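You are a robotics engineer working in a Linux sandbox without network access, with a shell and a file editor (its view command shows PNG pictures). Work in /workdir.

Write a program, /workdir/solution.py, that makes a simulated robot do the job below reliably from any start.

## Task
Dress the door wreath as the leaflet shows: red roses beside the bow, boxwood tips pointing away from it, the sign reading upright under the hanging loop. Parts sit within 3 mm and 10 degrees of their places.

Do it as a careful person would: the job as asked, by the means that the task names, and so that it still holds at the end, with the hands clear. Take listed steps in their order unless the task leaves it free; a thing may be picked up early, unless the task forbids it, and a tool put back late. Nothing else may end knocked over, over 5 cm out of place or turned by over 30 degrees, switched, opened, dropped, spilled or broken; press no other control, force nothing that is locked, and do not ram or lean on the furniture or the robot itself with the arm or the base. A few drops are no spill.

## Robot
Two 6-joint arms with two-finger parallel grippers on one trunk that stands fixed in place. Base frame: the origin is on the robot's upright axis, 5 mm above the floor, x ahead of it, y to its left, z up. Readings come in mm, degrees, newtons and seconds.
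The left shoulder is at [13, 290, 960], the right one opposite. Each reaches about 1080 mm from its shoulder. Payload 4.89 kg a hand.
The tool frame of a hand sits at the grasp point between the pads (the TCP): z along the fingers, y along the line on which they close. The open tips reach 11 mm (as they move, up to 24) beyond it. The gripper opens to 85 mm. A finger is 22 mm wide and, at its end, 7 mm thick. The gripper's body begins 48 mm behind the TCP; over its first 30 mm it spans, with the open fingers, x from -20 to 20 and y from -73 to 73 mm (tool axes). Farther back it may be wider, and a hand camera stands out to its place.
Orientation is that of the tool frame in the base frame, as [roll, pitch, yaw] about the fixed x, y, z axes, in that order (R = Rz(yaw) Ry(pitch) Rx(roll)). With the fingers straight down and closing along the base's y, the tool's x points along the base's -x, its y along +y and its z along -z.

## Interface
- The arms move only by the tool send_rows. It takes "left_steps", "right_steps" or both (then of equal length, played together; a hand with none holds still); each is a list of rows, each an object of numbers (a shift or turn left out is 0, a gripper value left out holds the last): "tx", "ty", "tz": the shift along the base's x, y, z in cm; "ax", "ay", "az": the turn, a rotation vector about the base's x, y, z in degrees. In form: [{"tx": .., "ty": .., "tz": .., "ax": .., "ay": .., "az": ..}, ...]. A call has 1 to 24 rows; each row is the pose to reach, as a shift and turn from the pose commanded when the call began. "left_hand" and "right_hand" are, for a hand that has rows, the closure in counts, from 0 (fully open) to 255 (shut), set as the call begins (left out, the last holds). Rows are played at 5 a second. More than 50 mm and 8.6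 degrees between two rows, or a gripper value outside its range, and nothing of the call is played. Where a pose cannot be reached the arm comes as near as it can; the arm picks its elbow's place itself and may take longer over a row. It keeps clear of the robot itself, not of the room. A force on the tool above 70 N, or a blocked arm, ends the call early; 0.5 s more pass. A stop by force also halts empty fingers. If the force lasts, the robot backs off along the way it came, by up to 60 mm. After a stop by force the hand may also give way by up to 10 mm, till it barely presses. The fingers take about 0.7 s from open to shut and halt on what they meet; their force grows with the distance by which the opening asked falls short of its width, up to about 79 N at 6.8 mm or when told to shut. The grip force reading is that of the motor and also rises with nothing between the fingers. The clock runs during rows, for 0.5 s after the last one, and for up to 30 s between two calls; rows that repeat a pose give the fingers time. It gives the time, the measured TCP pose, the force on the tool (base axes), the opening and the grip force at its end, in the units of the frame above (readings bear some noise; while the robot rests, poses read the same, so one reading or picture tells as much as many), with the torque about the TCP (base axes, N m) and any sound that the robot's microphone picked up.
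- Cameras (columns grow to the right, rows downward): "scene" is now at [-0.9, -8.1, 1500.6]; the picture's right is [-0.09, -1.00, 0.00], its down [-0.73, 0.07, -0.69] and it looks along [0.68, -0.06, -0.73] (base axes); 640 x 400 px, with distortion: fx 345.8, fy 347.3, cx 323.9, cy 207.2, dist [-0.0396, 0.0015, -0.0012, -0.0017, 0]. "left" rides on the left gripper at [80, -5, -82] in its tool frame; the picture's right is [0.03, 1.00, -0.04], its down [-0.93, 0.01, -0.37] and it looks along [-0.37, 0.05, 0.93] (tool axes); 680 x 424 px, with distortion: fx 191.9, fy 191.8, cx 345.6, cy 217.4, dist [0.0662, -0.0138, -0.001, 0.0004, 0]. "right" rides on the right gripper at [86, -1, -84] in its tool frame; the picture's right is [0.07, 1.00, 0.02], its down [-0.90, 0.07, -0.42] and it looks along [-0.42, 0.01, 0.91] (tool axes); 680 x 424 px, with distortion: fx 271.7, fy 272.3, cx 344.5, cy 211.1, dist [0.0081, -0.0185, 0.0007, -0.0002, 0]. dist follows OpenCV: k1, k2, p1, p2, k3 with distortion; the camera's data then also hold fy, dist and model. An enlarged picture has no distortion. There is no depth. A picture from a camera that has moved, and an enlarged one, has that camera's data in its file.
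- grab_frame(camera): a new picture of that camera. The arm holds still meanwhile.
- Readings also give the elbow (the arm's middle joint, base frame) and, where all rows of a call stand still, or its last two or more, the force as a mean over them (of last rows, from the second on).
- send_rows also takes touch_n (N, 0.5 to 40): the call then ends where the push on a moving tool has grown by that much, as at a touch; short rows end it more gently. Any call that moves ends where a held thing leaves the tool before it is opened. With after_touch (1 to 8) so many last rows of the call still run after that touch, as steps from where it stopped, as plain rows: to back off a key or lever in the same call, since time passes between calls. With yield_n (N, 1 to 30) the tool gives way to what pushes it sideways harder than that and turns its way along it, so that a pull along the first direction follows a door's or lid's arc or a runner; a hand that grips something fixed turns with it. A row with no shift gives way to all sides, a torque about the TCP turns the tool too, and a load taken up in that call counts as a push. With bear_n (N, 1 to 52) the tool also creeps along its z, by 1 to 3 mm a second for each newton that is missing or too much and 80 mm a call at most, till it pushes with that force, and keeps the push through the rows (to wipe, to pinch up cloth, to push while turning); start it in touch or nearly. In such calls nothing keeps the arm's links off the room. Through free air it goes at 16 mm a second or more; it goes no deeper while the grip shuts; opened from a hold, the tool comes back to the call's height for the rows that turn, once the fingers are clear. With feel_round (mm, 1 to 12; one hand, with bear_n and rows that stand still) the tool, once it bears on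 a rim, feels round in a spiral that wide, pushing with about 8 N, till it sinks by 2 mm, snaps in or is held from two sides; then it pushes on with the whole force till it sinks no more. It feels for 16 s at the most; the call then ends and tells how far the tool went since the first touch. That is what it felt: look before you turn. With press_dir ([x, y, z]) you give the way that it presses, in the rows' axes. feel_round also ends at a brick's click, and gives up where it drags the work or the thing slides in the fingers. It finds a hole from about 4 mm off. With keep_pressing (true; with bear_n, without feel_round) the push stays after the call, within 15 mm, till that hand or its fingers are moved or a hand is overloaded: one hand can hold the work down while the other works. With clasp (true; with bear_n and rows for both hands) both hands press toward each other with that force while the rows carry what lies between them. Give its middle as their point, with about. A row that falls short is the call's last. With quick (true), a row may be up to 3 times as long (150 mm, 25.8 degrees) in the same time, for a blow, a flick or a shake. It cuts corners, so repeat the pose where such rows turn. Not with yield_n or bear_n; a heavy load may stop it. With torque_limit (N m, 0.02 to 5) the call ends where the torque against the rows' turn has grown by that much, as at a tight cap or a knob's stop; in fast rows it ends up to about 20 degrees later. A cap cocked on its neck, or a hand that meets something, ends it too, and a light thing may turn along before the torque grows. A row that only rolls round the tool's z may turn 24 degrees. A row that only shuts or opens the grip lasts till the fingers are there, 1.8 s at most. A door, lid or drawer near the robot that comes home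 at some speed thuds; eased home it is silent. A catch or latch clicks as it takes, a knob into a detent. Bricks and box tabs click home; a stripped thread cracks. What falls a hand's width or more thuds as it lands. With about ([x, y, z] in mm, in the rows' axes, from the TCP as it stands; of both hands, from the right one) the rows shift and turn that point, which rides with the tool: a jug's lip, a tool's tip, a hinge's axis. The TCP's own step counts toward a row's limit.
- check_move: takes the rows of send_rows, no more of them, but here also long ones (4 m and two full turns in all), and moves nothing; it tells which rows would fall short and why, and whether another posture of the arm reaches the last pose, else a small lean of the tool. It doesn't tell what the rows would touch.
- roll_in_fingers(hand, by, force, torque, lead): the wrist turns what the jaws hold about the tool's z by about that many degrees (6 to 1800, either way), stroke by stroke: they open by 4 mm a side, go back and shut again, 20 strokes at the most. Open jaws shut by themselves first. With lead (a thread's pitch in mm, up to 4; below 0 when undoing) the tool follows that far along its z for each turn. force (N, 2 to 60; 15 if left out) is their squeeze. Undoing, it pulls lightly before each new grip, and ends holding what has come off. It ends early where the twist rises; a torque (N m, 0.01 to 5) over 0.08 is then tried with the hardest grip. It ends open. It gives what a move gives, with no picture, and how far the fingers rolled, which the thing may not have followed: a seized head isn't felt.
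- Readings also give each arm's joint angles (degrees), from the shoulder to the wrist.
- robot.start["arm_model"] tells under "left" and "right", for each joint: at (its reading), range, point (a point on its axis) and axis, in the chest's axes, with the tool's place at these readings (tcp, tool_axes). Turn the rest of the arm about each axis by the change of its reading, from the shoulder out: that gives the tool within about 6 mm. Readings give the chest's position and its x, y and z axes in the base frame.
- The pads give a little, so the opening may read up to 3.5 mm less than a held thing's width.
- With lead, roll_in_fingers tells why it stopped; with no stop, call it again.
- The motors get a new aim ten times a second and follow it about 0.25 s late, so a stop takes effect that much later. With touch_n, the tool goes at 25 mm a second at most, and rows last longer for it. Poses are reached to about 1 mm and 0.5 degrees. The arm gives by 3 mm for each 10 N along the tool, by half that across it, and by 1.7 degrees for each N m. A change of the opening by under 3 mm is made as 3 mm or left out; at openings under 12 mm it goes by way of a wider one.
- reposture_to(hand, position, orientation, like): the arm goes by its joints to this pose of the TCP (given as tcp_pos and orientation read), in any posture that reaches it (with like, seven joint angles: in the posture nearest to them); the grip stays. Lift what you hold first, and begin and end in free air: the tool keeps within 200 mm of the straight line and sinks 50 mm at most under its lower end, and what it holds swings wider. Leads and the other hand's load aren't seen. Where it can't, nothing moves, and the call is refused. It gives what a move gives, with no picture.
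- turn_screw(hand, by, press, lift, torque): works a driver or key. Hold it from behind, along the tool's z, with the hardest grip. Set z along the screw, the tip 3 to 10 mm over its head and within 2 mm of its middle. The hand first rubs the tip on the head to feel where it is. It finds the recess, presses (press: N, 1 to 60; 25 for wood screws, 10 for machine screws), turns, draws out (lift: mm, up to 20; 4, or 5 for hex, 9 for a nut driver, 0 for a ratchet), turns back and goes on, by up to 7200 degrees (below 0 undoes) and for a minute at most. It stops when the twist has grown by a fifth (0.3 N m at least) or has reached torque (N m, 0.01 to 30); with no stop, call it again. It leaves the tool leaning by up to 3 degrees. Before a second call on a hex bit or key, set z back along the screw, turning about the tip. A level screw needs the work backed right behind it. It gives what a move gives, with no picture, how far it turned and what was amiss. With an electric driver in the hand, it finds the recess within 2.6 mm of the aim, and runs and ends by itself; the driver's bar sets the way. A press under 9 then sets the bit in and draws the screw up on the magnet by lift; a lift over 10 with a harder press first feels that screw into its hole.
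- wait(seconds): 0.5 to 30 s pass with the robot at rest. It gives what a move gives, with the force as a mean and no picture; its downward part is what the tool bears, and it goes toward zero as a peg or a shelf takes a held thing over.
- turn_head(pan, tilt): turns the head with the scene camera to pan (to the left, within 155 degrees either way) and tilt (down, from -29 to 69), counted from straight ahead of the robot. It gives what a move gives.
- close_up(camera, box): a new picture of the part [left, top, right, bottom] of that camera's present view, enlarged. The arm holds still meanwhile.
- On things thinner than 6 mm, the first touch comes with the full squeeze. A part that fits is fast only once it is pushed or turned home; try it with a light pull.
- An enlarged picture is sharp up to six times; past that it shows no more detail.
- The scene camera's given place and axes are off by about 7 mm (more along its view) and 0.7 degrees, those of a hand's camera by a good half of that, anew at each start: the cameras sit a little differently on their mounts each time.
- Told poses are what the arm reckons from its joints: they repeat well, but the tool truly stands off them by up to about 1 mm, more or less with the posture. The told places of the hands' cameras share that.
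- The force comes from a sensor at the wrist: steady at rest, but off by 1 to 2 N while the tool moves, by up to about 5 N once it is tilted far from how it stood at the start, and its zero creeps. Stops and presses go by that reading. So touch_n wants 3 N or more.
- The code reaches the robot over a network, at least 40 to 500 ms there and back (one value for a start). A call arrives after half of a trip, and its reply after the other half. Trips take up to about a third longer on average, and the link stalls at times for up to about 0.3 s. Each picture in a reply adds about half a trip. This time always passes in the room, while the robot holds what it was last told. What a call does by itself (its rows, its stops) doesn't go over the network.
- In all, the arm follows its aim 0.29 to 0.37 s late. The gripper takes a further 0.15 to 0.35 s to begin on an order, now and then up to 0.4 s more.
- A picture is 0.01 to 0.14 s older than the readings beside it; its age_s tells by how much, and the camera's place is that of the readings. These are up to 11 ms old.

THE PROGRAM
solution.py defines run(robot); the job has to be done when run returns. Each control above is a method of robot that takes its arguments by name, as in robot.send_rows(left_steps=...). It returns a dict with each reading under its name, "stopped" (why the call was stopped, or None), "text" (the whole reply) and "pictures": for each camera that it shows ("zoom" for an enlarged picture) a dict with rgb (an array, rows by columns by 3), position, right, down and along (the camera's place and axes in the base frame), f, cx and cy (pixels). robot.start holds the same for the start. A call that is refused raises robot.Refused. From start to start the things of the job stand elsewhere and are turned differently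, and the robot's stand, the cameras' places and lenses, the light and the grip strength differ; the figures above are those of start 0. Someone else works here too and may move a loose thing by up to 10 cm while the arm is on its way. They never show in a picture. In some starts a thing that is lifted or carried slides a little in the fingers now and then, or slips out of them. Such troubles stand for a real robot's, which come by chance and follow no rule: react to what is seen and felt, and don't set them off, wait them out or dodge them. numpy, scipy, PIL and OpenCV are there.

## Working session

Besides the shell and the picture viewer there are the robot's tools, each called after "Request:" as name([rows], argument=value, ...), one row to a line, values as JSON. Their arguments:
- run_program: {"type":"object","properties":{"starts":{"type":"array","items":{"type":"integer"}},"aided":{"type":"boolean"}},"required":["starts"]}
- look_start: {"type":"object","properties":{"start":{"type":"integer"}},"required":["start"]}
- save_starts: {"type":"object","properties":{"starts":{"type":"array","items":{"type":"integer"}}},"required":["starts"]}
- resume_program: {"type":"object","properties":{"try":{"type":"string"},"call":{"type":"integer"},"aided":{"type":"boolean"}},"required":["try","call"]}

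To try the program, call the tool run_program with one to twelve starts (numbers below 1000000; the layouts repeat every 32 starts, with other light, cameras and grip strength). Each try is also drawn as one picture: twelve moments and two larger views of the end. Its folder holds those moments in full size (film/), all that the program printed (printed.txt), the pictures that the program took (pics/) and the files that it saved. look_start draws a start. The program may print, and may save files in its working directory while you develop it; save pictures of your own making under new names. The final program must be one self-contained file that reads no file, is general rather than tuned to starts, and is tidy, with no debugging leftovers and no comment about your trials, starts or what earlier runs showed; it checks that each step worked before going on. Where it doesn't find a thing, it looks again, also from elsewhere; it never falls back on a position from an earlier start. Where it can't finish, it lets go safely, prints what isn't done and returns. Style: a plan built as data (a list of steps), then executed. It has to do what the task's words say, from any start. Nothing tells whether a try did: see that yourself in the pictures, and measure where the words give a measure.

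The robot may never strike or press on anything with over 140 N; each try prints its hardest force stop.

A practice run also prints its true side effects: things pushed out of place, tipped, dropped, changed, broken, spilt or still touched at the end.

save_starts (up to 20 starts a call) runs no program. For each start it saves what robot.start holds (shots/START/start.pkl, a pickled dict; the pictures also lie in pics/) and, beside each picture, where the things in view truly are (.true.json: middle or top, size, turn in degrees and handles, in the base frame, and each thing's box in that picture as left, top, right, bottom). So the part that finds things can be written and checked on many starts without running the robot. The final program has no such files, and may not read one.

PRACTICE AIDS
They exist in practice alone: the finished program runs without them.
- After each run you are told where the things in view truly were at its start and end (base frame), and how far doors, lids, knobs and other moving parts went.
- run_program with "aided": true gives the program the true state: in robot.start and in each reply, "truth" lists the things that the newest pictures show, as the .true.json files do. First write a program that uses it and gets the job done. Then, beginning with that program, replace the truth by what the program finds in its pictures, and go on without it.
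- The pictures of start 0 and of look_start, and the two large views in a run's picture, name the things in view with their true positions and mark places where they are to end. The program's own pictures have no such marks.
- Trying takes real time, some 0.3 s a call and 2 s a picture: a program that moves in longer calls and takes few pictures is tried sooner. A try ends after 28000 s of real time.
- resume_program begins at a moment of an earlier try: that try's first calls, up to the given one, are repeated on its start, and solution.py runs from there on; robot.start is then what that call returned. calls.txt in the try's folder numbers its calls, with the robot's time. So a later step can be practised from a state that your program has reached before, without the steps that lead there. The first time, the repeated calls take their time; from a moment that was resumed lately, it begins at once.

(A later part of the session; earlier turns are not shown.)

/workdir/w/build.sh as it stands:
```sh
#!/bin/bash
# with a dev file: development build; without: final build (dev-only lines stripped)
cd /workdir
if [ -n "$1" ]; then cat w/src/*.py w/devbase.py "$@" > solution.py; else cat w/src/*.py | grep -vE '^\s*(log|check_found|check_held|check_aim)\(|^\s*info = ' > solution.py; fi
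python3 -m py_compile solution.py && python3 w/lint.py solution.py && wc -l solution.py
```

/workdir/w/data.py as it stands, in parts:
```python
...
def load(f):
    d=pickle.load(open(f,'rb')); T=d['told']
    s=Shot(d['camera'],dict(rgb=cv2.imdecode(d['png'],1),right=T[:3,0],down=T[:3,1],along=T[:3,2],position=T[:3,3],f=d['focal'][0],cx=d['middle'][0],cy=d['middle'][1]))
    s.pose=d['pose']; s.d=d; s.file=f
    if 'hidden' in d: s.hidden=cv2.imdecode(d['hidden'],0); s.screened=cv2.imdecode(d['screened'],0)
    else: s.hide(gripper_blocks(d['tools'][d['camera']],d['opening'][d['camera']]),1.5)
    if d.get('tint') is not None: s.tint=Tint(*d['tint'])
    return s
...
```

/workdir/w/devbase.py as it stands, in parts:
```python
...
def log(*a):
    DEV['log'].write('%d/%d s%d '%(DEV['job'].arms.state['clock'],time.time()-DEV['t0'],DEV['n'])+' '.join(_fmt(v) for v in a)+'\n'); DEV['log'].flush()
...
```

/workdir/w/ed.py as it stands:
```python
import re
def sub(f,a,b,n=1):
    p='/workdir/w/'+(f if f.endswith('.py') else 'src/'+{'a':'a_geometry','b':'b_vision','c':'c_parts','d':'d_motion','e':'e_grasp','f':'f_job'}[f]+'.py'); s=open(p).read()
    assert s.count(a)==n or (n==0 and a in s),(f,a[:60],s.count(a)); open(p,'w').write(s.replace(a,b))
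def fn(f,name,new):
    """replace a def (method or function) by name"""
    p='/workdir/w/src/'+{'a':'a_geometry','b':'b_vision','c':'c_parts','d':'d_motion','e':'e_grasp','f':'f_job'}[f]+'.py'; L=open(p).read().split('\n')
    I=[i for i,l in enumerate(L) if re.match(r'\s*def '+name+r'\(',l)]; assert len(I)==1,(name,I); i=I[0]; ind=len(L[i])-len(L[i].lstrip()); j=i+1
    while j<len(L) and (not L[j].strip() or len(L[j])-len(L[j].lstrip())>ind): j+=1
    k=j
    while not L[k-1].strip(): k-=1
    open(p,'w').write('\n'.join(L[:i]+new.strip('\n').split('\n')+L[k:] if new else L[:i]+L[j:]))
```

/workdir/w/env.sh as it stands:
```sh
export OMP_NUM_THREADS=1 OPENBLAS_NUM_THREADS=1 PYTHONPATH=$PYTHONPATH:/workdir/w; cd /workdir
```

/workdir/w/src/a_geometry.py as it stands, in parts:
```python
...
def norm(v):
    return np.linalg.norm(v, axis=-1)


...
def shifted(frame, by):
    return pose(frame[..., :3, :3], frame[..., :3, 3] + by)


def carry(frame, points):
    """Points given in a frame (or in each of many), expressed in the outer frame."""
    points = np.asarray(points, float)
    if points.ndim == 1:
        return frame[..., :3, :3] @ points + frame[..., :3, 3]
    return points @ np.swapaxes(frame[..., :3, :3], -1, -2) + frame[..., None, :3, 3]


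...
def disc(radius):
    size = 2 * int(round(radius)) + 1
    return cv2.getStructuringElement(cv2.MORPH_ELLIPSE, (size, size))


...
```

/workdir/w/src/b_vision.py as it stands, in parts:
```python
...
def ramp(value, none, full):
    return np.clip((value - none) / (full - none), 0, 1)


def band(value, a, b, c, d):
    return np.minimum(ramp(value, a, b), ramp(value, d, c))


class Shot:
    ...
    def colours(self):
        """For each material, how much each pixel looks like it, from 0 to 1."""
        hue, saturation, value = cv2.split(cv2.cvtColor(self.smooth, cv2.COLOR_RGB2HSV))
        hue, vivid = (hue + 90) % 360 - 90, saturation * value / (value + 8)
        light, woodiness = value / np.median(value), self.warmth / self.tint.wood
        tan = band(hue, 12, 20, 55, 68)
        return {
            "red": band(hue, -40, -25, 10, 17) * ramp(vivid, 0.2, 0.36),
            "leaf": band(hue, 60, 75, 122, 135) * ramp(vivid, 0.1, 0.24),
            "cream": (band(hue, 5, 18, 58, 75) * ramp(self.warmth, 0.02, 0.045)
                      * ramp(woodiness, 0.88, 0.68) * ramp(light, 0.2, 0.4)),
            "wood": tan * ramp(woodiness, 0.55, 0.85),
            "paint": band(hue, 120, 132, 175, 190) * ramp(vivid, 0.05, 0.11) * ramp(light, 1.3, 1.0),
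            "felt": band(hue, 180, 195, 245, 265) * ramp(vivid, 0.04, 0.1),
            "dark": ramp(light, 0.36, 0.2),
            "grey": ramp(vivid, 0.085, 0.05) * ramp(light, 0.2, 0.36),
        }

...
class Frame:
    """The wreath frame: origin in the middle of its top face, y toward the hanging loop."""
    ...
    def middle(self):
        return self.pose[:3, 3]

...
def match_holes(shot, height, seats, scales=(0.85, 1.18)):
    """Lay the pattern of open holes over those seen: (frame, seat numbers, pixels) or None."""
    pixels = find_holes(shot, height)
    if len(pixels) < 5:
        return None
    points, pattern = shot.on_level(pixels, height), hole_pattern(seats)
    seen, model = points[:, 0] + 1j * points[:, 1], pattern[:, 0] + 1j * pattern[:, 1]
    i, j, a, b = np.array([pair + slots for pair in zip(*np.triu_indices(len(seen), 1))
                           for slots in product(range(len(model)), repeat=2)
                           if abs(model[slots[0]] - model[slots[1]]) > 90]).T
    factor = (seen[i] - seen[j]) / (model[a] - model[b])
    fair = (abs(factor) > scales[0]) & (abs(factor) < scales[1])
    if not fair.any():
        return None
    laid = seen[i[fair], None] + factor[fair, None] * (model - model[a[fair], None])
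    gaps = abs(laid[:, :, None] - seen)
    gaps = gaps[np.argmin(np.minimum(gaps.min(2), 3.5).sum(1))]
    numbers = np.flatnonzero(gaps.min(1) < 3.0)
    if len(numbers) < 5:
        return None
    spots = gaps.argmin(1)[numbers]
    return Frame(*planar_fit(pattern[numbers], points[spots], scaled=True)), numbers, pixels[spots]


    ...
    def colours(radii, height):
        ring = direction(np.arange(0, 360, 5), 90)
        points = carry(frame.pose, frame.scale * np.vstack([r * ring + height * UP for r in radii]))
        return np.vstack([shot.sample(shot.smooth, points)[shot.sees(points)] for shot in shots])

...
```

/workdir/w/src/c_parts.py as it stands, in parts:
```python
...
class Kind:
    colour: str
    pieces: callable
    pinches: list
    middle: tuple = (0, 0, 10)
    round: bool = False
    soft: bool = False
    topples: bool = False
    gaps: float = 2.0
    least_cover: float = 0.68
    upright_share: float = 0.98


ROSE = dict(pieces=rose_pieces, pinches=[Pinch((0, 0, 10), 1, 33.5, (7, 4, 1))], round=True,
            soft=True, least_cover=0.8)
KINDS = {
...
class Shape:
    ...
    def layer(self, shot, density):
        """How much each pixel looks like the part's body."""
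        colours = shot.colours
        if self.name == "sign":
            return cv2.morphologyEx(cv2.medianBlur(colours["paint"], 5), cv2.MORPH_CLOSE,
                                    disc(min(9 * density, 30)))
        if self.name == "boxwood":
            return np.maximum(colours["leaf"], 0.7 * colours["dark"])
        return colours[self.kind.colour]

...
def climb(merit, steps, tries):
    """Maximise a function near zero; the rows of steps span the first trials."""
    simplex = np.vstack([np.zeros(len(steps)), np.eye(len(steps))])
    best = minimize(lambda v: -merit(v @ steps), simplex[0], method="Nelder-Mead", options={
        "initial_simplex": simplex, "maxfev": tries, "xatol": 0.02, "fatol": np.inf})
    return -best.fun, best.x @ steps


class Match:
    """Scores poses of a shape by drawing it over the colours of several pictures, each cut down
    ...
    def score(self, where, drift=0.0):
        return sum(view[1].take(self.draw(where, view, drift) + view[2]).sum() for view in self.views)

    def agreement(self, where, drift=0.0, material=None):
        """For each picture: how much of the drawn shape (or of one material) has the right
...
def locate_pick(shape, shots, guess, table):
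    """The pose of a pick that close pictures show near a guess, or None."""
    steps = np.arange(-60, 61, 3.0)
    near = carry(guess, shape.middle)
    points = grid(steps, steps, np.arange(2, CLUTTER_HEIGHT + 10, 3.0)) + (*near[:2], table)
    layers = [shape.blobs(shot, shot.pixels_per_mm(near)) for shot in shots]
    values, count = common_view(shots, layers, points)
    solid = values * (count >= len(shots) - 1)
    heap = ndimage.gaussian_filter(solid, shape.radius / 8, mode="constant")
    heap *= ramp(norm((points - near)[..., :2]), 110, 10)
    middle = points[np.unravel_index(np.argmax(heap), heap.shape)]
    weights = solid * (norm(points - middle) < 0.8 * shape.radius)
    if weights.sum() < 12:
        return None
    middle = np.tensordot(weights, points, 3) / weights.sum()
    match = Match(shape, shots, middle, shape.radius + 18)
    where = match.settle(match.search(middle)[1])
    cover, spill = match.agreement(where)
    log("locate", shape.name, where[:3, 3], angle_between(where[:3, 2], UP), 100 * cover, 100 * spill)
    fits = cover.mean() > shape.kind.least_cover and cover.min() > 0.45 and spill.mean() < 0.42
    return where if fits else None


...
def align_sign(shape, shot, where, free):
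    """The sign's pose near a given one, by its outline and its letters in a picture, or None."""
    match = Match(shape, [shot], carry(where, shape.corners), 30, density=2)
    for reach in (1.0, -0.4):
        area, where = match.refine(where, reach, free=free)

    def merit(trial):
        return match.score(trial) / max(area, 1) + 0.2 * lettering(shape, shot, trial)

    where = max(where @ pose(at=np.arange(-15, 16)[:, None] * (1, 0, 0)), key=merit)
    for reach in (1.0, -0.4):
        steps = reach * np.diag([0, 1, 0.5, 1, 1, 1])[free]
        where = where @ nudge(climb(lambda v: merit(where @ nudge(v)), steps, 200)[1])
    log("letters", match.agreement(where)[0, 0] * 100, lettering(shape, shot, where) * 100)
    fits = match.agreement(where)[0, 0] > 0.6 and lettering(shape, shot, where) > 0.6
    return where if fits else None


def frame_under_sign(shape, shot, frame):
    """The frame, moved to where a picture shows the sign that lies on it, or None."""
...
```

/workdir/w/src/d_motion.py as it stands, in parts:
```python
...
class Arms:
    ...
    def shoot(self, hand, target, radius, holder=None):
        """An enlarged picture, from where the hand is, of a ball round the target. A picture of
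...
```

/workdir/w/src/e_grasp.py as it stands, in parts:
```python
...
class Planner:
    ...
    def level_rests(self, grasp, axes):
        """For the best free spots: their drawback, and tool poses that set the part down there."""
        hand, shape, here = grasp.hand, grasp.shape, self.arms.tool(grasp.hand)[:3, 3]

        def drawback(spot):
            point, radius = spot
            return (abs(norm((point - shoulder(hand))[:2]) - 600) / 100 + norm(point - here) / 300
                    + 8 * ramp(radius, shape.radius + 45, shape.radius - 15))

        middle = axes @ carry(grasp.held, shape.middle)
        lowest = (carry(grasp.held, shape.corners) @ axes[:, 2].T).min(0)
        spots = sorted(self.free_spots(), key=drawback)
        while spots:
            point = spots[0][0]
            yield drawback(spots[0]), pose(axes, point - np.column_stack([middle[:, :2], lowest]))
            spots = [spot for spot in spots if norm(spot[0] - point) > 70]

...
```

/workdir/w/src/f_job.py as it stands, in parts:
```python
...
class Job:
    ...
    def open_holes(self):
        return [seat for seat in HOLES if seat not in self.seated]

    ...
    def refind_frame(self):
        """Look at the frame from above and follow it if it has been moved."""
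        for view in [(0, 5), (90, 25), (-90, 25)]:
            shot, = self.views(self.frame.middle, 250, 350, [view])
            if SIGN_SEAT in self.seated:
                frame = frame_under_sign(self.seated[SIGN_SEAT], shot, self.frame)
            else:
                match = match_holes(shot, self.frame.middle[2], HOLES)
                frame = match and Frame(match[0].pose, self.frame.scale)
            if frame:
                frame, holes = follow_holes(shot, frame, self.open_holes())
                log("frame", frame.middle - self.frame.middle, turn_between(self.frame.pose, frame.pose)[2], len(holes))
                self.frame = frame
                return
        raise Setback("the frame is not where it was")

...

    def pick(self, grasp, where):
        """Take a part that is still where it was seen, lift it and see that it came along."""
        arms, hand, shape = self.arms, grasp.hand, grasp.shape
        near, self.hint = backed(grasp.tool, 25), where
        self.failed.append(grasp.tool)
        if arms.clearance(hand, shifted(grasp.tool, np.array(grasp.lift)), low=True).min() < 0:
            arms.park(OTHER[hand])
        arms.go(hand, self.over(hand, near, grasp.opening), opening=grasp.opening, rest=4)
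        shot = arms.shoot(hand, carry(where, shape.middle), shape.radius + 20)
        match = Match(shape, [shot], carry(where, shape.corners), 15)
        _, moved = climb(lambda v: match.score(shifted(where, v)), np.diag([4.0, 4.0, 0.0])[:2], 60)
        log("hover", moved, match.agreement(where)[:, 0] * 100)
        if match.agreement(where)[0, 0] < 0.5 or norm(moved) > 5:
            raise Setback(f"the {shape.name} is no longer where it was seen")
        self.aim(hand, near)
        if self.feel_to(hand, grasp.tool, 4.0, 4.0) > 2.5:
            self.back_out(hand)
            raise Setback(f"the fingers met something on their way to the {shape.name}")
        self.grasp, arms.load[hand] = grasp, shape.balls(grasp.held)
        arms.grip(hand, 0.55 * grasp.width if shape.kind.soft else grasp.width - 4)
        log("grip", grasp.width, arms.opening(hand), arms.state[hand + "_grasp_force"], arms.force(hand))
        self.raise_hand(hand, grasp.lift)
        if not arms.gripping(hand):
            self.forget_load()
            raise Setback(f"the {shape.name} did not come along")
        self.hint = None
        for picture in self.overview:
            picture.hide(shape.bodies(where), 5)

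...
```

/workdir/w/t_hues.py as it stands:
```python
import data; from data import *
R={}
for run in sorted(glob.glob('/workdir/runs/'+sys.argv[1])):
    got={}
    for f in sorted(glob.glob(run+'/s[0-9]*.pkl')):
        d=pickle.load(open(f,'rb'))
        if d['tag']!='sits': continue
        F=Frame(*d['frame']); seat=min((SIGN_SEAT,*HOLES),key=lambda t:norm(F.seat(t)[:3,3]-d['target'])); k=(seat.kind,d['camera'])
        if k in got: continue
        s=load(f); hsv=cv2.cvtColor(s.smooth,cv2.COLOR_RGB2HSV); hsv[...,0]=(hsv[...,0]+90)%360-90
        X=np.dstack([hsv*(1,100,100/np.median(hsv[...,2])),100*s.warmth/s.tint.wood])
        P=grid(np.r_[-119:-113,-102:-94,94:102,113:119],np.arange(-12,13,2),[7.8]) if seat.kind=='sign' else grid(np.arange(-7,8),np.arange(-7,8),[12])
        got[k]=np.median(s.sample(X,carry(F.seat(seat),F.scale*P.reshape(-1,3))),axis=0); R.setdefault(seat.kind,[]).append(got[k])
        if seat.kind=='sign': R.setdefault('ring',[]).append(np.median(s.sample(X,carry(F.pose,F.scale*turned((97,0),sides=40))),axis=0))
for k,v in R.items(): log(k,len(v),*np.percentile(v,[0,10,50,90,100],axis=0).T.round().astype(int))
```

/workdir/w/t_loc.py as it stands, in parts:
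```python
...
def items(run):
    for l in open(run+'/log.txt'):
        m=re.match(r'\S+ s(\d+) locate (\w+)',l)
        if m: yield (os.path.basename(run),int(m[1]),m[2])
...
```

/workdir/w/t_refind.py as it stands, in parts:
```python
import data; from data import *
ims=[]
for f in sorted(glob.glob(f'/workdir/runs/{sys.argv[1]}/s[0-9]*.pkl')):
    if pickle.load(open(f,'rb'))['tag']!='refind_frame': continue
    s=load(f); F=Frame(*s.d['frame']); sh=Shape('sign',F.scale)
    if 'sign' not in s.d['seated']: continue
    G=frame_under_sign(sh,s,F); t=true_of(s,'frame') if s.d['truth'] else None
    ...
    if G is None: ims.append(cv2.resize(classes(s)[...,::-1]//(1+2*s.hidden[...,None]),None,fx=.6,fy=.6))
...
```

```bash
. /workdir/w/env.sh; cat > /tmp/e.py <<'E'
from ed import *
sub('b','"red": band(hue, -40, -25, 10, 17) * ramp(vivid, 0.2, 0.36),','"red": band(hue - 6 * ramp(vivid, 0.55, 0.68), -52, -36, 10, 17) * ramp(vivid, 0.2, 0.36),')
sub('b','band(hue, 120, 132, 175, 190) * ramp(vivid, 0.05, 0.11)','band(hue, 108, 124, 175, 190) * ramp(vivid, 0.04, 0.1)')
sub('c','''cv2.medianBlur(colours["paint"], 5), cv2.MORPH_CLOSE,
                                    disc(min(9 * density, 30)))''','''cv2.medianBlur(colours["paint"], 3 if density < 1.5 else 5),
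                                    cv2.MORPH_CLOSE, disc(min(13 * density, 30)))''')
sub('c','fits = match.agreement(where)[0, 0] > 0.6 and','fits = match.agreement(where)[0, 0] > 0.4 and')
sub('f','''            if SIGN_SEAT in self.seated:
                frame = frame_under_sign(self.seated[SIGN_SEAT], shot, self.frame)
            else:
                match = match_holes(shot, self.frame.middle[2], HOLES)
                frame = match and Frame(match[0].pose, self.frame.scale)
''','''            sign = self.seated.get(SIGN_SEAT)
            frame = sign and frame_under_sign(sign, shot, self.frame)
            if not frame:
                match = match_holes(shot, self.frame.middle[2], self.open_holes())
                frame = match and Frame(match[0].pose, self.frame.scale)
''')
sub('b','''    if len(pixels) < 5:
        return None
    points, pattern''','''    if min(len(pixels), len(seats)) < 5:
        return None
    points, pattern''')
E
python /tmp/e.py; python w/t_refind.py '01[56]_start[37][389]' | paste - - | cut -c1-90; cat w/t_sits.py; python w/t_sits.py '016_start[79]*' 2>&1 | tail -12 | cut -c1-200
```

```text
letters 92 97	015_start33/s064.pkl 1 [0.4 15.6 -0.3] 9
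letters 93 96	015_start33/s227.pkl 1 [0.7 15.9 -0.3] 0
letters 93 96	015_start33/s228.pkl 1 [1.4 16.1 -0.2] 0
letters 93 93	015_start33/s229.pkl 1 [-0.0 15.5 -0.1] 0
letters 91 97	015_start38/s140.pkl 1 [1.1 15.8 -0.2] 5
letters 93 96	015_start38/s141.pkl 1 [2.2 15.6 -0.5] 5
letters 92 96	015_start38/s142.pkl 1 [0.4 15.7 -0.4] 4
letters 91 98	015_start38/s233.pkl 1 [0.8 16.2 -0.4] 0
letters 92 97	015_start38/s234.pkl 1 [2.1 16.0 -0.3] 0
letters 93 96	015_start38/s235.pkl 1 [0.3 16.5 -0.4] 0
letters 90 94	016_start79/s030.pkl 1 [0.7 16.0 0.7] 11
letters 84 96	016_start79/s031.pkl 1 [1.4 16.2 0.8] 6
letters 84 96	016_start79/s032.pkl 1 [1.1 17.1 0.2] 6
letters 90 95	016_start79/s033.pkl 1 [0.8 15.8 0.5] 10
letters 84 96	016_start79/s034.pkl 1 [1.3 16.5 0.6] 7
letters 84 96	016_start79/s035.pkl 1 [1.0 16.3 0.7] 8
import sys,re,glob,pickle,numpy as np,collections
np.set_printoptions(precision=1,suppress=True)
D=collections.defaultdict(list)
for r in sorted(sum([glob.glob('/workdir/runs/'+g) for g in sys.argv[1:]],[])):
    for l in open(r+'/log.txt'):
        m=re.match(r'\S+ s(\d+) sits ([a-z ]+) \[(.*?)\] (\S+) (\S+) \[(.*)\]',l)
        if m:
            kind=[k for k in('sign','bow','red','cream','berr','box') if k in m[2]][0]; v=list(map(float,m[3].split()))
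            D[kind].append([np.hypot(*v[:2]),v[2],float(m[4]),float(m[5]),min(map(float,m[6].split()))])
for k,v in D.items(): v=np.array(v); print(k,len(v),'xy,z,twist,lean,cover: min',v.min(0),'med',np.median(v,0),'90%',np.percentile(v,90,axis=0),'max',v.max(0))
sign 7 xy,z,twist,lean,cover: min [ 0.5 -1.1 -0.2 98.  75. ] med [ 0.7 -0.3  0.  99.  88. ] 90% [  1.5   0.4   0.5 100.   90. ] max [  1.7   0.6   0.8 100.   90. ]
bow 6 xy,z,twist,lean,cover: min [ 0.2  0.1 -1.7 99.  86. ] med [  0.4   0.6   1.1 100.   92.5] 90% [  1.7   1.6   1.3 100.   93. ] max [  1.7   1.6   1.4 100.   93. ]
red 12 xy,z,twist,lean,cover: min [ 0.3 -0.2  0.  99.  84. ] med [ 1.2  0.6  0.  99.5 95. ] 90% [  3.    1.6   0.  100.   98. ] max [  4.1   1.7   0.  100.   98. ]
box 24 xy,z,twist,lean,cover: min [ 0.5 -0.9 -2.5 98.  78. ] med [  1.2   1.    1.6 100.   81. ] 90% [  1.9   1.7   3.  100.   84.7] max [  2.4   2.1   5.6 100.   85. ]
berr 12 xy,z,twist,lean,cover: min [ 0.2  0.   0.  94.  81. ] med [ 0.8  0.3  0.  96.5 88. ] 90% [ 1.2  0.5  0.  98.  91. ] max [ 1.3  0.9  0.  99.  91. ]
cream 12 xy,z,twist,lean,cover: min [ 0.1  0.7  0.  99.  87. ] med [ 1.   1.4  0.  99.  94. ] 90% [  1.4   1.9   0.  100.   96. ] max [  1.4   2.3   0.  100.   98. ]
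```

```bash
. /workdir/w/env.sh; cat > w/skim <<'E'
#!/bin/bash
# skim runglob : setbacks and short insertions
for d in /workdir/runs/$1; do r=$(basename $d); echo -n "== $r: "; w/lg $r 0 9000 'SETBACK|stopped|SHORT|SOUND|changed' | awk '/changed/{gsub(/[\[\]]/,"");if($5>3.5)printf "%s:f%.0f ",$1,$5;next}{ $2=""; gsub(/SETBACK the |has to be taken |on their way to the /,""); printf "| %s | ",$0}'; echo; done
E
chmod +x w/skim; w/skim '016*'
```

```text
== 016_start56: | 172  bow is no longer where it was seen | | 577  boxwood is no longer where it was seen | 791:f8 | 792  fingers met something boxwood | | 993  boxwood another way | 
== 016_start69: | 867  berry another way | | 911  berry another way | | 941  berry is no longer where it was seen | 
== 016_start71: | 748  boxwood another way | 
== 016_start79: | 143  STEP frame is not where it was | | 151  STEP frame is not where it was | 
== 016_start91: | 246  bow another way | | 487  red another way | | 1131  fingers met something berry | | 1185  berry another way | 
== 016_start95: | 644  boxwood another way | | 871  berry another way | 
```

```bash
. /workdir/w/env.sh; P='locate|grasp|hover|rest|changed|grip'; w/lg 016_start56 150 200 "$P"; w/lg 016_start56 555 610 "$P"; w/lg 016_start56 765 835 "$P"; echo; w/lg 016_start69 820 985 "$P"; echo;  w/lg 016_start91 1105 1190 "$P"
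```

```text
161 s35 locate bow [891 -346 747] 0 [89 90 88 93] [0.6 0.1 0 0.3]
161 s35 grasp right 0 [0 20.3 0 0 2] tilt 0 hold 0 22.2 35.2 True [0 0]
172 s36 hover [49.3 -62 0] [0.9 6]
188 s40 locate bow [966 -383 743] 45.4 [73 88 95 92] [0.5 0.1 0.5 0.4]
188 s40 grasp right 3.2 [3.1 5.4 0.5 0 2] tilt 34.4 hold 0 22.2 35.2 True [0 0]
198 s41 hover [-0.2 -0.4 0] [91 0.2]
564 s102 locate boxwood [785 -111 752] 41.4 [92 81 80 87] [24.2 6.2 9 17.1]
564 s102 grasp left 2.5 [2.1 4 0 0.4 2] tilt 41.4 hold 0 49.8 63 True [0 -50]
577 s103 hover [-34.3 15.2 0] [78 37.7]
594 s107 locate boxwood [785 -111 752] 41.8 [93 0 81 87] [25.9 17.8 8.8 17.7]
778 s141 locate boxwood [691 -198 754] 93 [78 82 83 89] [5.1 2.8 5.6 3.3]
778 s141 grasp right 12.3 [7.7 4.3 0.4 4.4 4] tilt 56 hold 36 67 80 True [42.6 56]
786 s142 hover [-0.4 0 0] [85 1.8]
791 s142 feel [-6.7 7.7 8] [0.8 1.5 2.6] the force on the tool changed
807 s146 locate boxwood [691 -198 754] 92 [79 81 84 87] [7 2.6 6.3 4.2]
807 s146 grasp left 14.2 [5.8 3.7 0 8.5 2] tilt 33.5 hold 60 67 80 True [5.9 70]
818 s147 hover [2.7 -1.3 0] [81 5.1]
826 s147 grip 67 67 18.5 [0.3 0.5 1]

834 s157 locate berry [878 -248 775] 149 [80 87 88 87] [0 0 0 0]
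834 s157 grasp right 31.7 [4.3 0 1 inf 57] tilt 30.4 hold 120 26.9 39.9 False [0 0]
841 s158 hover [1.9 -1.4 0] [61 0]
849 s158 grip 26.9 27.5 30.2 [-1.3 0.8 -1.4]
851 s158 rest 21.3 [134 -174 -4.5] tilt 66 lean 54
863 s158 feel [0.2 0 3.1] [0.3 -0.3 4.8] the force on the tool changed
879 s162 locate berry [726 -339 772] 139 [84 87 86 87] [0 0 0 0]
879 s162 grasp right 26.6 [1.8 2.5 0.1 inf 46.8] tilt 31.5 hold 108 26.9 39.9 False [49.5 49.5]
884 s163 hover [-0.2 -0.2 0] [87 0]
893 s163 grip 26.9 26.9 24.1 [-0.9 1.8 -1.2]
895 s163 rest 17.8 [-281 9.5 4.5] tilt 66 lean 42
907 s163 feel [0.4 -0.4 6.5] [0.6 -0.6 3] the force on the tool changed
928 s167 locate berry [576 69 770] 88 [88 90 91 91] [0 0 0 0]
928 s167 grasp right 9.3 [4.1 1 1.1 5.2 16] tilt 39.6 hold 48 26.9 39.9 True [0 0]
941 s168 hover [14.8 -65 0] [0 0]
959 s172 locate berry [561 1.4 771] 87 [92 89 93 92] [0 0 0 0]
959 s172 grasp right 7.6 [5.3 1 1.3 2.3 4] tilt 51 hold 36 26.9 39.9 True [0 0]
970 s173 hover [-0.5 -0.1 0] [90 0.7]
979 s173 grip 26.9 27.5 30.6 [-2 2.5 -0.5]

1108 s171 locate berry [829 -178 772] 111 [88 82 89 85] [0 0 0 0]
1108 s171 grasp right 21.9 [5.4 -0.2 3.9 inf 14] tilt 42.5 hold 72 26 33 False [-42.6 56]
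1123 s172 hover [1.3 -1.3 0] [85 0]
1129 s172 feel [-0.5 1.5 2.1] [0.2 0.6 -1.4] the force on the tool changed
1148 s176 locate berry [826 -177 773] 128 [83 84 88 88] [0 0 0 0]
1148 s176 grasp right 30.8 [3.4 3 0.5 inf 57] tilt 16.7 hold 120 26 39 False [0 0]
1155 s177 hover [1 0.3 0] [79 0]
1165 s177 grip 26 27.2 35.5 [-0.1 -0.6 1.1]
1168 s177 rest 21.4 [-274 48.7 2.4] tilt 66 lean 54
```

```bash
. /workdir/w/env.sh; cat > /tmp/e.py <<'E'
from ed import *
sub('c','''    fits = cover.mean() > shape.kind.least_cover and cover.min() > 0.45 and spill.mean() < 0.42
''','''    cover = np.sort(cover)[-3:]
    fits = cover.mean() > shape.kind.least_cover and cover.min() > 0.5 and spill.mean() < 0.42
''')
sub('c','least_cover: float = 0.68','least_cover: float = 0.7')
sub('c','least_cover=0.8)','least_cover=0.82)')
sub('f','''        shot = arms.shoot(hand, carry(where, shape.middle), shape.radius + 20)
        match = Match(shape, [shot], carry(where, shape.corners), 15)
        _, moved = climb(lambda v: match.score(shifted(where, v)), np.diag([4.0, 4.0, 0.0])[:2], 60)
        log("hover", moved, match.agreement(where)[:, 0] * 100)
        if match.agreement(where)[0, 0] < 0.5 or norm(moved) > 5:
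''','''        if not self.still_there(hand, shape, where):
''')
sub('f','''    def pick(self, grasp, where):''','''    def still_there(self, hand, shape, where):
        """Whether the hand's camera shows a part where it was seen before."""
        shot = self.arms.shoot(hand, carry(where, shape.middle), shape.radius + 20)
        match = Match(shape, [shot], carry(where, shape.corners), 15)
        _, moved = climb(lambda v: match.score(shifted(where, np.clip(v, -8, 8))), 4 * np.eye(3)[:2], 60)
        cover, better = (match.agreement(shifted(where, by))[0, 0] for by in (0, moved))
        log("hover", moved, cover * 100, better * 100)
        return cover > 0.45 and (norm(moved) < 4 or better < cover + 0.08)

    def pick(self, grasp, where):''')
sub('e','''                    + 8 * ramp(radius, shape.radius + 45, shape.radius - 15))''','''                    + 8 * ramp(radius, shape.radius + 45, shape.radius - 15)
                    + 2.5 * (point[2] < self.frame.table + 1))''')
sub('e','''"""For the best free spots: their drawback, and tool poses that set the part down there."""''','''"""For each free spot, best first: its drawback, and tool poses that set the part down
        there. The boards are better than the bare table, since their rims stop what rolls."""''')
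E
python /tmp/e.py; w/build.sh w/dev_full.py; cat runs/01[456]*/log.txt | grep " locate" | sed -E 's/.*locate ([a-z]+) \[.*\] [0-9.]+ \[(.*)\] \[(.*)\]/\1|\2|\3/' | python -c "
import sys,numpy as np,collections
D=collections.defaultdict(list)
for l in sys.stdin:
    k,c,s=l.strip().split('|'); c=np.sort(np.array(c.split(),float))[-3:]; s=np.array(s.split(),float); D[k].append((round(c.mean()),round(c.min()),round(s.mean())))
for k,v in D.items(): print(k,len(v),[x for x in sorted(set(v)) if x[0]<dict(red=88,cream=90).get(k,78) or x[2]>25])
" | tr -d ','
```

```text
2313 solution.py
bow 33 [(62 52 4) (63 50 4) (63 60 21)]
red 54 [(56 54 0) (62 61 1) (64 56 0) (67 59 0)]
boxwood 77 []
berry 45 [(76 76 0) (77 75 0) (77 76 0)]
cream 28 [(79 58 52)]
```

Request:
run_program(starts=[111,50,51,96,34,54], aided=true)

```text
start 111: the simulator could not run this start; take another

start 50: the program ran to its end; ended at 1989 s after 974 calls; force stops 0; side effects: none; picture: runs/017_start50/film.png
truly, at the start (base frame, mm): plywood wreath frame middle [477.0, -451.0, 748.0], turned -84.0 degrees; boxwood pick middle [338.0, -735.0, 759.0], turned -79.0 degrees; boxwood pick middle [310.0, -222.0, 759.0], turned 174.0 degrees; boxwood pick middle [453.0, -669.0, 763.0], turned 14.0 degrees; boxwood pick middle [412.0, -252.0, 763.0], turned 4.0 degrees; red felt rose middle [527.0, -752.0, 760.0], turned -42.0 degrees; red felt rose middle [549.0, -242.0, 760.0], turned -117.0 degrees; cream felt rose middle [586.0, -637.0, 760.0], turned 42.0 degrees; cream felt rose middle [475.0, -213.0, 754.0], turned 47.0 degrees; berry pick middle [524.0, -652.0, 761.0], turned -76.0 degrees; berry pick middle [552.0, -864.0, 752.0], turned 68.0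 degrees; velvet bow pick middle [400.0, -844.0, 751.0], turned 2.0 degrees; welcome sign middle [422.0, -156.0, 756.0], turned -9.0 degrees; left pick board middle [423.0, -198.0, 744.0], turned -86.0 degrees; right pick board middle [480.0, -717.0, 744.0], turned -76.0 degrees; door wreath leaflet middle [731.0, -374.0, 856.0], turned -86.0 degrees
truly, at the end (base frame, mm): plywood wreath frame middle [478.0, -452.0, 748.0], turned -85.0 degrees; boxwood pick middle [517.0, -351.0, 757.0], turned -28.0 degrees; boxwood pick middle [418.0, -562.0, 757.0], turned -27.0 degrees; boxwood pick middle [535.0, -543.0, 757.0], turned 39.0 degrees; boxwood pick middle [399.0, -355.0, 757.0], turned 36.0 degrees; red felt rose middle [372.0, -530.0, 755.0], turned -37.0 degrees; red felt rose middle [360.0, -395.0, 755.0], turned -103.0 degrees; cream felt rose middle [577.0, -464.0, 755.0], turned 8.0 degrees; cream felt rose middle [573.0, -421.0, 755.0], turned 79.0 degrees; berry pick middle [556.0, -385.0, 756.0], turned -117.0 degrees; berry pick middle [567.0, -502.0, 756.0], turned 157.0 degrees; welcome sign middle [468.0, -452.0, 755.0], turned -84.0 degrees; right pick board middle [480.0, -717.0, 744.0], turned -76.0 degrees
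The wreath is dressed.
seated 12 real 1810 cpu 183 pics 293

start 51: the program ran to its end; ended at 1104 s after 590 calls; force stops 0; side effects: none; picture: runs/017_start51/film.png
truly, at the start (base frame, mm): plywood wreath frame middle [462.0, -419.0, 745.0], turned -79.0 degrees; boxwood pick middle [416.0, -663.0, 758.0], turned 9.0 degrees; boxwood pick middle [274.0, -208.0, 747.0], turned 81.0 degrees; boxwood pick middle [538.0, -687.0, 755.0], turned 165.0 degrees; boxwood pick middle [433.0, -218.0, 758.0], turned 2.0 degrees; red felt rose middle [568.0, -818.0, 747.0], turned 10.0 degrees; red felt rose middle [555.0, -213.0, 755.0], turned -15.0 degrees; cream felt rose middle [616.0, -633.0, 755.0], turned 169.0 degrees; cream felt rose middle [498.0, -215.0, 755.0], turned 123.0 degrees; berry pick middle [560.0, -608.0, 755.0], turned -148.0 degrees; berry pick middle [410.0, -841.0, 748.0], turned 24.0 degrees; velvet bow pick middle [406.0, -761.0, 761.0], turned 104.0 degrees; welcome sign middle [447.0, -131.0, 752.0], turned -15.0 degrees; left pick board middle [444.0, -170.0, 741.0], turned -88.0 degrees; right pick board middle [516.0, -696.0, 741.0], turned -81.0 degrees; door wreath leaflet middle [761.0, -354.0, 859.0], turned -92.0 degrees
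truly, at the end (base frame, mm): plywood wreath frame middle [463.0, -419.0, 745.0], turned -80.0 degrees; boxwood pick middle [386.0, -339.0, 753.0], turned 38.0 degrees; boxwood pick middle [490.0, -326.0, 753.0], turned -21.0 degrees; boxwood pick middle [521.0, -496.0, 753.0], turned 45.0 degrees; boxwood pick middle [418.0, -521.0, 753.0], turned -17.0 degrees; red felt rose middle [354.0, -377.0, 751.0], turned 98.0 degrees; red felt rose middle [376.0, -496.0, 751.0], turned -66.0 degrees; cream felt rose middle [546.0, -384.0, 751.0], turned 74.0 degrees; cream felt rose middle [552.0, -422.0, 751.0], turned -171.0 degrees; berry pick middle [528.0, -354.0, 752.0], turned -102.0 degrees; berry pick middle [546.0, -456.0, 752.0], turned 127.0 degrees; velvet bow pick middle [333.0, -442.0, 753.0], turned -80.0 degrees; welcome sign middle [455.0, -420.0, 751.0], turned -80.0 degrees; right pick board middle [514.0, -696.0, 741.0], turned -82.0 degrees
The wreath is dressed.
seated 12 real 998 cpu 106 pics 200

start 96: the program ran to its end; ended at 1304 s after 692 calls; force stops 0; side effects: none; picture: runs/017_start96/film.png
truly, at the start (base frame, mm): plywood wreath frame middle [774.0, -118.0, 750.0], turned -48.0 degrees; boxwood pick middle [818.0, -366.0, 758.0], turned -135.0 degrees; boxwood pick middle [591.0, -3.0, 763.0], turned 42.0 degrees; boxwood pick middle [916.0, -301.0, 763.0], turned 134.0 degrees; boxwood pick middle [653.0, 52.0, 763.0], turned 42.0 degrees; red felt rose middle [1098.0, -342.0, 752.0], turned -72.0 degrees; red felt rose middle [716.0, 185.0, 761.0], turned 42.0 degrees; cream felt rose middle [1003.0, -195.0, 761.0], turned 71.0 degrees; cream felt rose middle [704.0, 97.0, 761.0], turned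 -81.0 degrees; berry pick middle [840.0, -440.0, 753.0], turned 132.0 degrees; berry pick middle [1015.0, -377.0, 763.0], turned 63.0 degrees; velvet bow pick middle [940.0, -399.0, 763.0], turned 44.0 degrees; welcome sign middle [591.0, 138.0, 757.0], turned 36.0 degrees; left pick board middle [631.0, 98.0, 746.0], turned -48.0 degrees; right pick board middle [955.0, -308.0, 746.0], turned -46.0 degrees
truly, at the end (base frame, mm): plywood wreath frame middle [773.0, -116.0, 750.0], turned -48.0 degrees; boxwood pick middle [789.0, -230.0, 758.0], turned 13.0 degrees; boxwood pick middle [866.0, -152.0, 758.0], turned 77.0 degrees; boxwood pick middle [660.0, -87.0, 758.0], turned 71.0 degrees; boxwood pick middle [746.0, -19.0, 758.0], turned 9.0 degrees; red felt rose middle [654.0, -138.0, 756.0], turned -96.0 degrees; red felt rose middle [738.0, -231.0, 756.0], turned -121.0 degrees; cream felt rose middle [826.0, -39.0, 756.0], turned 57.0 degrees; cream felt rose middle [853.0, -70.0, 756.0], turned -18.0 degrees; berry pick middle [867.0, -103.0, 757.0], turned -125.0 degrees; berry pick middle [794.0, -23.0, 757.0], turned 179.0 degrees; velvet bow pick middle [671.0, -207.0, 758.0], turned -48.0 degrees; welcome sign middle [766.0, -121.0, 756.0], turned -48.0 degrees
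The wreath is dressed.
seated 12 real 1148 cpu 128 pics 226

start 34: the program ran to its end; ended at 1139 s after 610 calls; force stops 0; side effects: none; picture: runs/017_start34/film.png
truly, at the start (base frame, mm): plywood wreath frame middle [686.0, -167.0, 756.0], turned -52.0 degrees; boxwood pick middle [694.0, -451.0, 759.0], turned -76.0 degrees; boxwood pick middle [449.0, -106.0, 769.0], turned 39.0 degrees; boxwood pick middle [822.0, -351.0, 769.0], turned 42.0 degrees; boxwood pick middle [516.0, -52.0, 769.0], turned 39.0 degrees; red felt rose middle [958.0, -393.0, 761.0], turned 79.0 degrees; red felt rose middle [629.0, 132.0, 758.0], turned -135.0 degrees; cream felt rose middle [854.0, -200.0, 758.0], turned -79.0 degrees; cream felt rose middle [571.0, -8.0, 767.0], turned -166.0 degrees; berry pick middle [768.0, -478.0, 766.0], turned -174.0 degrees; berry pick middle [1055.0, -384.0, 759.0], turned -22.0 degrees; velvet bow pick middle [933.0, -524.0, 760.0], turned -174.0 degrees; welcome sign middle [471.0, 43.0, 763.0], turned -142.0 degrees; left pick board middle [495.0, -3.0, 751.0], turned -51.0 degrees; door wreath leaflet middle [941.0, -10.0, 870.0], turned -45.0 degrees
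truly, at the end (base frame, mm): plywood wreath frame middle [684.0, -168.0, 756.0], turned -51.0 degrees; boxwood pick middle [662.0, -67.0, 764.0], turned 7.0 degrees; boxwood pick middle [694.0, -286.0, 764.0], turned 12.0 degrees; boxwood pick middle [778.0, -210.0, 764.0], turned 74.0 degrees; boxwood pick middle [570.0, -132.0, 764.0], turned 67.0 degrees; red felt rose middle [641.0, -284.0, 762.0], turned 111.0 degrees; red felt rose middle [560.0, -184.0, 762.0], turned -157.0 degrees; cream felt rose middle [769.0, -125.0, 762.0], turned 49.0 degrees; cream felt rose middle [743.0, -93.0, 762.0], turned -140.0 degrees; berry pick middle [712.0, -74.0, 763.0], turned -166.0 degrees; berry pick middle [782.0, -161.0, 763.0], turned 45.0 degrees; velvet bow pick middle [573.0, -257.0, 764.0], turned -50.0 degrees; welcome sign middle [677.0, -173.0, 762.0], turned -51.0 degrees
The wreath is dressed.
seated 12 real 1021 cpu 114 pics 205

start 54: the program ran to its end; ended at 1227 s after 626 calls; force stops 0; side effects: none; picture: runs/017_start54/film.png
truly, at the start (base frame, mm): plywood wreath frame middle [769.0, -30.0, 760.0], turned -88.0 degrees; boxwood pick middle [575.0, -228.0, 763.0], turned 144.0 degrees; boxwood pick middle [679.0, 174.0, 773.0], turned 7.0 degrees; boxwood pick middle [737.0, -243.0, 773.0], turned -6.0 degrees; boxwood pick middle [762.0, 184.0, 773.0], turned 13.0 degrees; red felt rose middle [775.0, -338.0, 770.0], turned 92.0 degrees; red felt rose middle [883.0, 238.0, 769.0], turned 154.0 degrees; cream felt rose middle [862.0, -256.0, 770.0], turned 106.0 degrees; cream felt rose middle [828.0, 225.0, 769.0], turned -81.0 degrees; berry pick middle [787.0, -290.0, 770.0], turned 160.0 degrees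; berry pick middle [698.0, -439.0, 763.0], turned -41.0 degrees; velvet bow pick middle [667.0, -340.0, 772.0], turned -6.0 degrees; welcome sign middle [765.0, 291.0, 767.0], turned -171.0 degrees; right pick board middle [745.0, -293.0, 756.0], turned -96.0 degrees; left pick board middle [769.0, 234.0, 756.0], turned -83.0 degrees
truly, at the end (base frame, mm): plywood wreath frame middle [770.0, -28.0, 760.0], turned -88.0 degrees; boxwood pick middle [703.0, 66.0, 768.0], turned 29.0 degrees; boxwood pick middle [818.0, -116.0, 768.0], turned 37.0 degrees; boxwood pick middle [812.0, 63.0, 768.0], turned -31.0 degrees; boxwood pick middle [709.0, -126.0, 768.0], turned -26.0 degrees; red felt rose middle [664.0, 31.0, 766.0], turned 104.0 degrees; red felt rose middle [669.0, -93.0, 766.0], turned 143.0 degrees; cream felt rose middle [861.0, -45.0, 766.0], turned -171.0 degrees; cream felt rose middle [860.0, -5.0, 766.0], turned -88.0 degrees; berry pick middle [846.0, 28.0, 767.0], turned 87.0 degrees; berry pick middle [850.0, -80.0, 767.0], turned 16.0 degrees; velvet bow pick middle [633.0, -32.0, 768.0], turned -88.0 degrees; welcome sign middle [762.0, -29.0, 766.0], turned -88.0 degrees; red ribbon spool middle [421.0, -807.0, 882.0], turned 118.0 degrees; wound red ribbon middle [425.0, -809.0, 882.0], its own corners [[406.0, -832.0, 857.0], [428.0, -776.0, 857.0], [428.0, -776.0, 907.0], [406.0, -832.0, 907.0]], 5% lying open; small dish middle [227.0, -741.0, 877.0], turned 127.0 degrees
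The wreath is dressed.
seated 12 real 1058 cpu 110 pics 217
```

```bash
. /workdir/w/env.sh; w/skim '017*' 2>/dev/null; ls runs/017_start50/film | tail -4; python - <<'E'
import pickle,glob
d=pickle.load(open(sorted(glob.glob('runs/017_start50/s[0-9]*.pkl'))[-1],'rb'))
print([(t['name'],t['centre'],t['tilt'],t['yaw']) for t in d['truth'] if 'bow' in t['name'] or 'frame' in t['name']])
E
```

```text
== 017_start34: | 1030  cream another way | 
== 017_start50: | 935  stopped the held thing left the tool; [[554 -510 838]] | | 945  SETBACK stopped in row 10 (right hand): the held thing left the tool; the commanded pose is now the measured one | | 1170  boxwood another way | | 1290  stopped the held thing left the tool; [[471 -449 860]] | | 1293  boxwood slipped out of the fingers | | 1371  boxwood another way | | 1459  boxwood another way | 
== 017_start51: 
== 017_start54: 
== 017_start96: | 369  red another way | | 909  fingers met something berry | | 956  berry another way | | 1035  berry another way | 
08_1068s.png
09_1316s.png
10_1620s.png
11_1989s.png
[('plywood wreath frame', [478.0, -452.0, 748.0], 0, -85.0), ('velvet bow pick', [330.0, -466.0, 757.0], 0, -84.0)]
```

```bash
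. /workdir/w/env.sh; w/lg 017_start50 885 1560 'locate|grasp|rest|changed|grip|true held|seating|sits|stopped' | cut -c1-125; w/lg 017_start96 885 1110 'locate|grasp|rest|changed' | cut -c1-125
```

```text
893 s139 grip 50 50 18.5 [-0.1 -0.7 0]
935 s151 true held [-0.7 0.6 -0.8] tilt 1.6 2 -1.9
935 s151 seating upper right boxwood 0 1.2
935 s151 stopped the held thing left the tool; [[554 -510 838]]
945 s151 SETBACK stopped in row 10 (right hand): the held thing left the tool; the commanded pose is now the measured one
980 s160 locate boxwood [566 -500 766] 22.7 [87 87 81 81] [10.3 16.2 9.6 7.8]
980 s160 grasp right 0.6 [0.4 8.9 0 0.2 2] tilt 22.7 hold 0 50 63 True [49.5 49.5]
1004 s161 grip 50 50 18.8 [-0.6 0.7 0.8]
1024 s167 true held [-1.2 -0.1 -1] tilt 1 1 -1.6
1024 s167 seating upper right boxwood 0 1.1
1044 s168 feel [-0.4 0.9 16.4] [-0.7 -0.1 0.4] the force on the tool changed
1052 s168 feel [0 0.4 16.4] [-0.7 0.1 0.7] the force on the tool changed
1060 s168 feel [0.6 -0.1 16.1] [-0.7 0.1 1] the force on the tool changed
1068 s168 feel [-0.7 0.6 16.3] [-0.2 -0.1 0.7] the force on the tool changed
1074 s168 feel [0 0.4 16.2] [-0.3 -0.6 0.8] the force on the tool changed
1093 s174 true held [-0.6 -0.2 -1] tilt 0.2 0 -2.7
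1093 s174 seating upper right boxwood 0 0.3
1112 s175 feel [-0.4 -0.2 12.8] [-0.8 -0.6 0.7] the force on the tool changed
1121 s175 feel [0.5 -0.8 11.9] [-0.7 -0.7 -0.2] the force on the tool changed
1129 s175 feel [-0.3 -0.3 15.2] [-0.7 -0.1 0.6] the force on the tool changed
1138 s175 feel [0.2 0.6 12.9] [0.5 1.1 0.9] the force on the tool changed
1146 s175 feel [0 0.6 15.1] [-0.7 -0.1 0.7] the force on the tool changed
1150 s175 rest 7.3 [-287 -21.2 7] tilt 2 lean 1.7
1186 s179 locate boxwood [420 -166 756] 28.1 [81 93 86 89] [4.9 8.2 4.3 9]
1186 s179 grasp right 2.6 [1.9 6.6 0.1 0.7 2] tilt 13 hold 12 50 63 True [0 0]
1204 s180 grip 50 50 18.8 [0 -0.7 0.8]
1225 s186 true held [-1 -0.3 -0.8] tilt 15 15 1.2
1225 s186 seating upper right boxwood 1.7 15.2
1245 s187 feel [-0.2 -0.3 14.9] [-0.6 -0.7 -0.3] the force on the tool changed
1252 s187 feel [-0.2 -0.3 14.7] [-0.5 -0.6 0.2] the force on the tool changed
1259 s187 feel [0.3 -0.2 14.7] [-0.8 0.2 0.3] the force on the tool changed
1267 s187 feel [0.1 0.1 14.6] [-0.7 -0.6 -0.3] the force on the tool changed
1275 s187 feel [-0.4 -0.3 14.5] [-0.2 -0.2 -0.3] the force on the tool changed
1290 s190 stopped the held thing left the tool; [[471 -449 860]]
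1333 s199 locate boxwood [414 -502 769] 146 [85 87 88 88] [13.8 38.3 13.2 17.2]
1333 s199 grasp right 38.5 [8.3 -0.4 4.6 inf 68] tilt 15.4 hold 132 51 64 False [0 0]
1352 s200 grip 51 51 18.1 [-0.4 -0.5 0.5]
1354 s200 rest 25.9 [-297 -2.8 22.4] tilt 66 lean 66
1366 s200 feel [-0.3 0.5 4] [-0.6 1.2 0.6] the force on the tool changed
1388 s204 locate boxwood [421 -166 775] 88 [91 90 83 76] [8.5 10.9 8.7 28.6]
1388 s204 grasp right 9.6 [3.8 1.5 0.1 5.8 2] tilt 29.6 hold 60 50 63 True [0 0]
1405 s205 grip 50 49.5 17.3 [-0.8 -0.7 0.5]
1427 s211 true held [-2.2 -0.2 -0.1] tilt 65 63 7.8
1427 s211 seating upper right boxwood inf 65
1427 s211 rest 11.7 [-311 104 7] tilt 66 lean 1.2
1475 s215 locate boxwood [545 -141 754] 22.3 [86 91 93 89] [9.8 8 13.7 9.2]
1475 s215 grasp right 0.6 [0.4 3.6 0 0.2 2] tilt 22.3 hold 0 50 63 True [0 0]
1496 s216 grip 50 50 18.7 [-1 -0.3 0.9]
1518 s222 true held [-0.3 0.6 -1.1] tilt 1.3 1 -0.4
1518 s222 seating upper right boxwood 0.1 1.3
1532 s223 feel [-0.1 -0.3 12.9] [-0.4 0 0.2] the force on the tool changed
1540 s223 feel [0.3 -1.1 11.7] [-0.3 -0.6 0.2] the force on the tool changed
1549 s223 feel [-0.3 0.6 11.9] [-1 0.2 0.2] the force on the tool changed
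1559 s223 feel [-0.1 -0.3 6.1] [-0.5 0 1] the force on the tool changed
895 s160 locate berry [1011 -353 763] 136 [80 80 83 81] [0 0 0 0]
895 s160 grasp right 36.2 [13.8 -2.6 8.6 inf 36.7] tilt 46.3 hold 96 25.5 38.5 False [0 0]
907 s161 feel [-0.6 -1.1 2.7] [-0.6 0.8 1.9] the force on the tool changed
922 s165 locate berry [1012 -350 763] 137 [80 81 82 81] [0 0 0 0]
922 s165 grasp right 39.8 [12.3 -2.8 8.9 inf 46.8] tilt 33.9 hold 108 25.5 38.5 False [0 0]
935 s166 feel [0 -0.3 2.1] [-0.3 -0.4 1.9] the force on the tool changed
941 s166 rest 20.8 [-267 -54 4.3] tilt 66 lean 41.9
975 s170 locate berry [538 34.9 754] 87 [85 90 84 84] [0 0 0 0]
975 s170 grasp left 13.5 [5.1 2 0.5 6.7 4] tilt 51 hold 36 25.5 38.5 True [0 0]
1018 s177 rest 8.4 [-312 78 6.5] tilt 38 lean 3.2
1047 s181 locate berry [612 159 755] 0 [90 90 89 99] [0 0 0 0]
1047 s181 grasp left 0.4 [0 11.8 0 0.4 2] tilt 0 hold 0 25.5 38.5 True [0 0]
```

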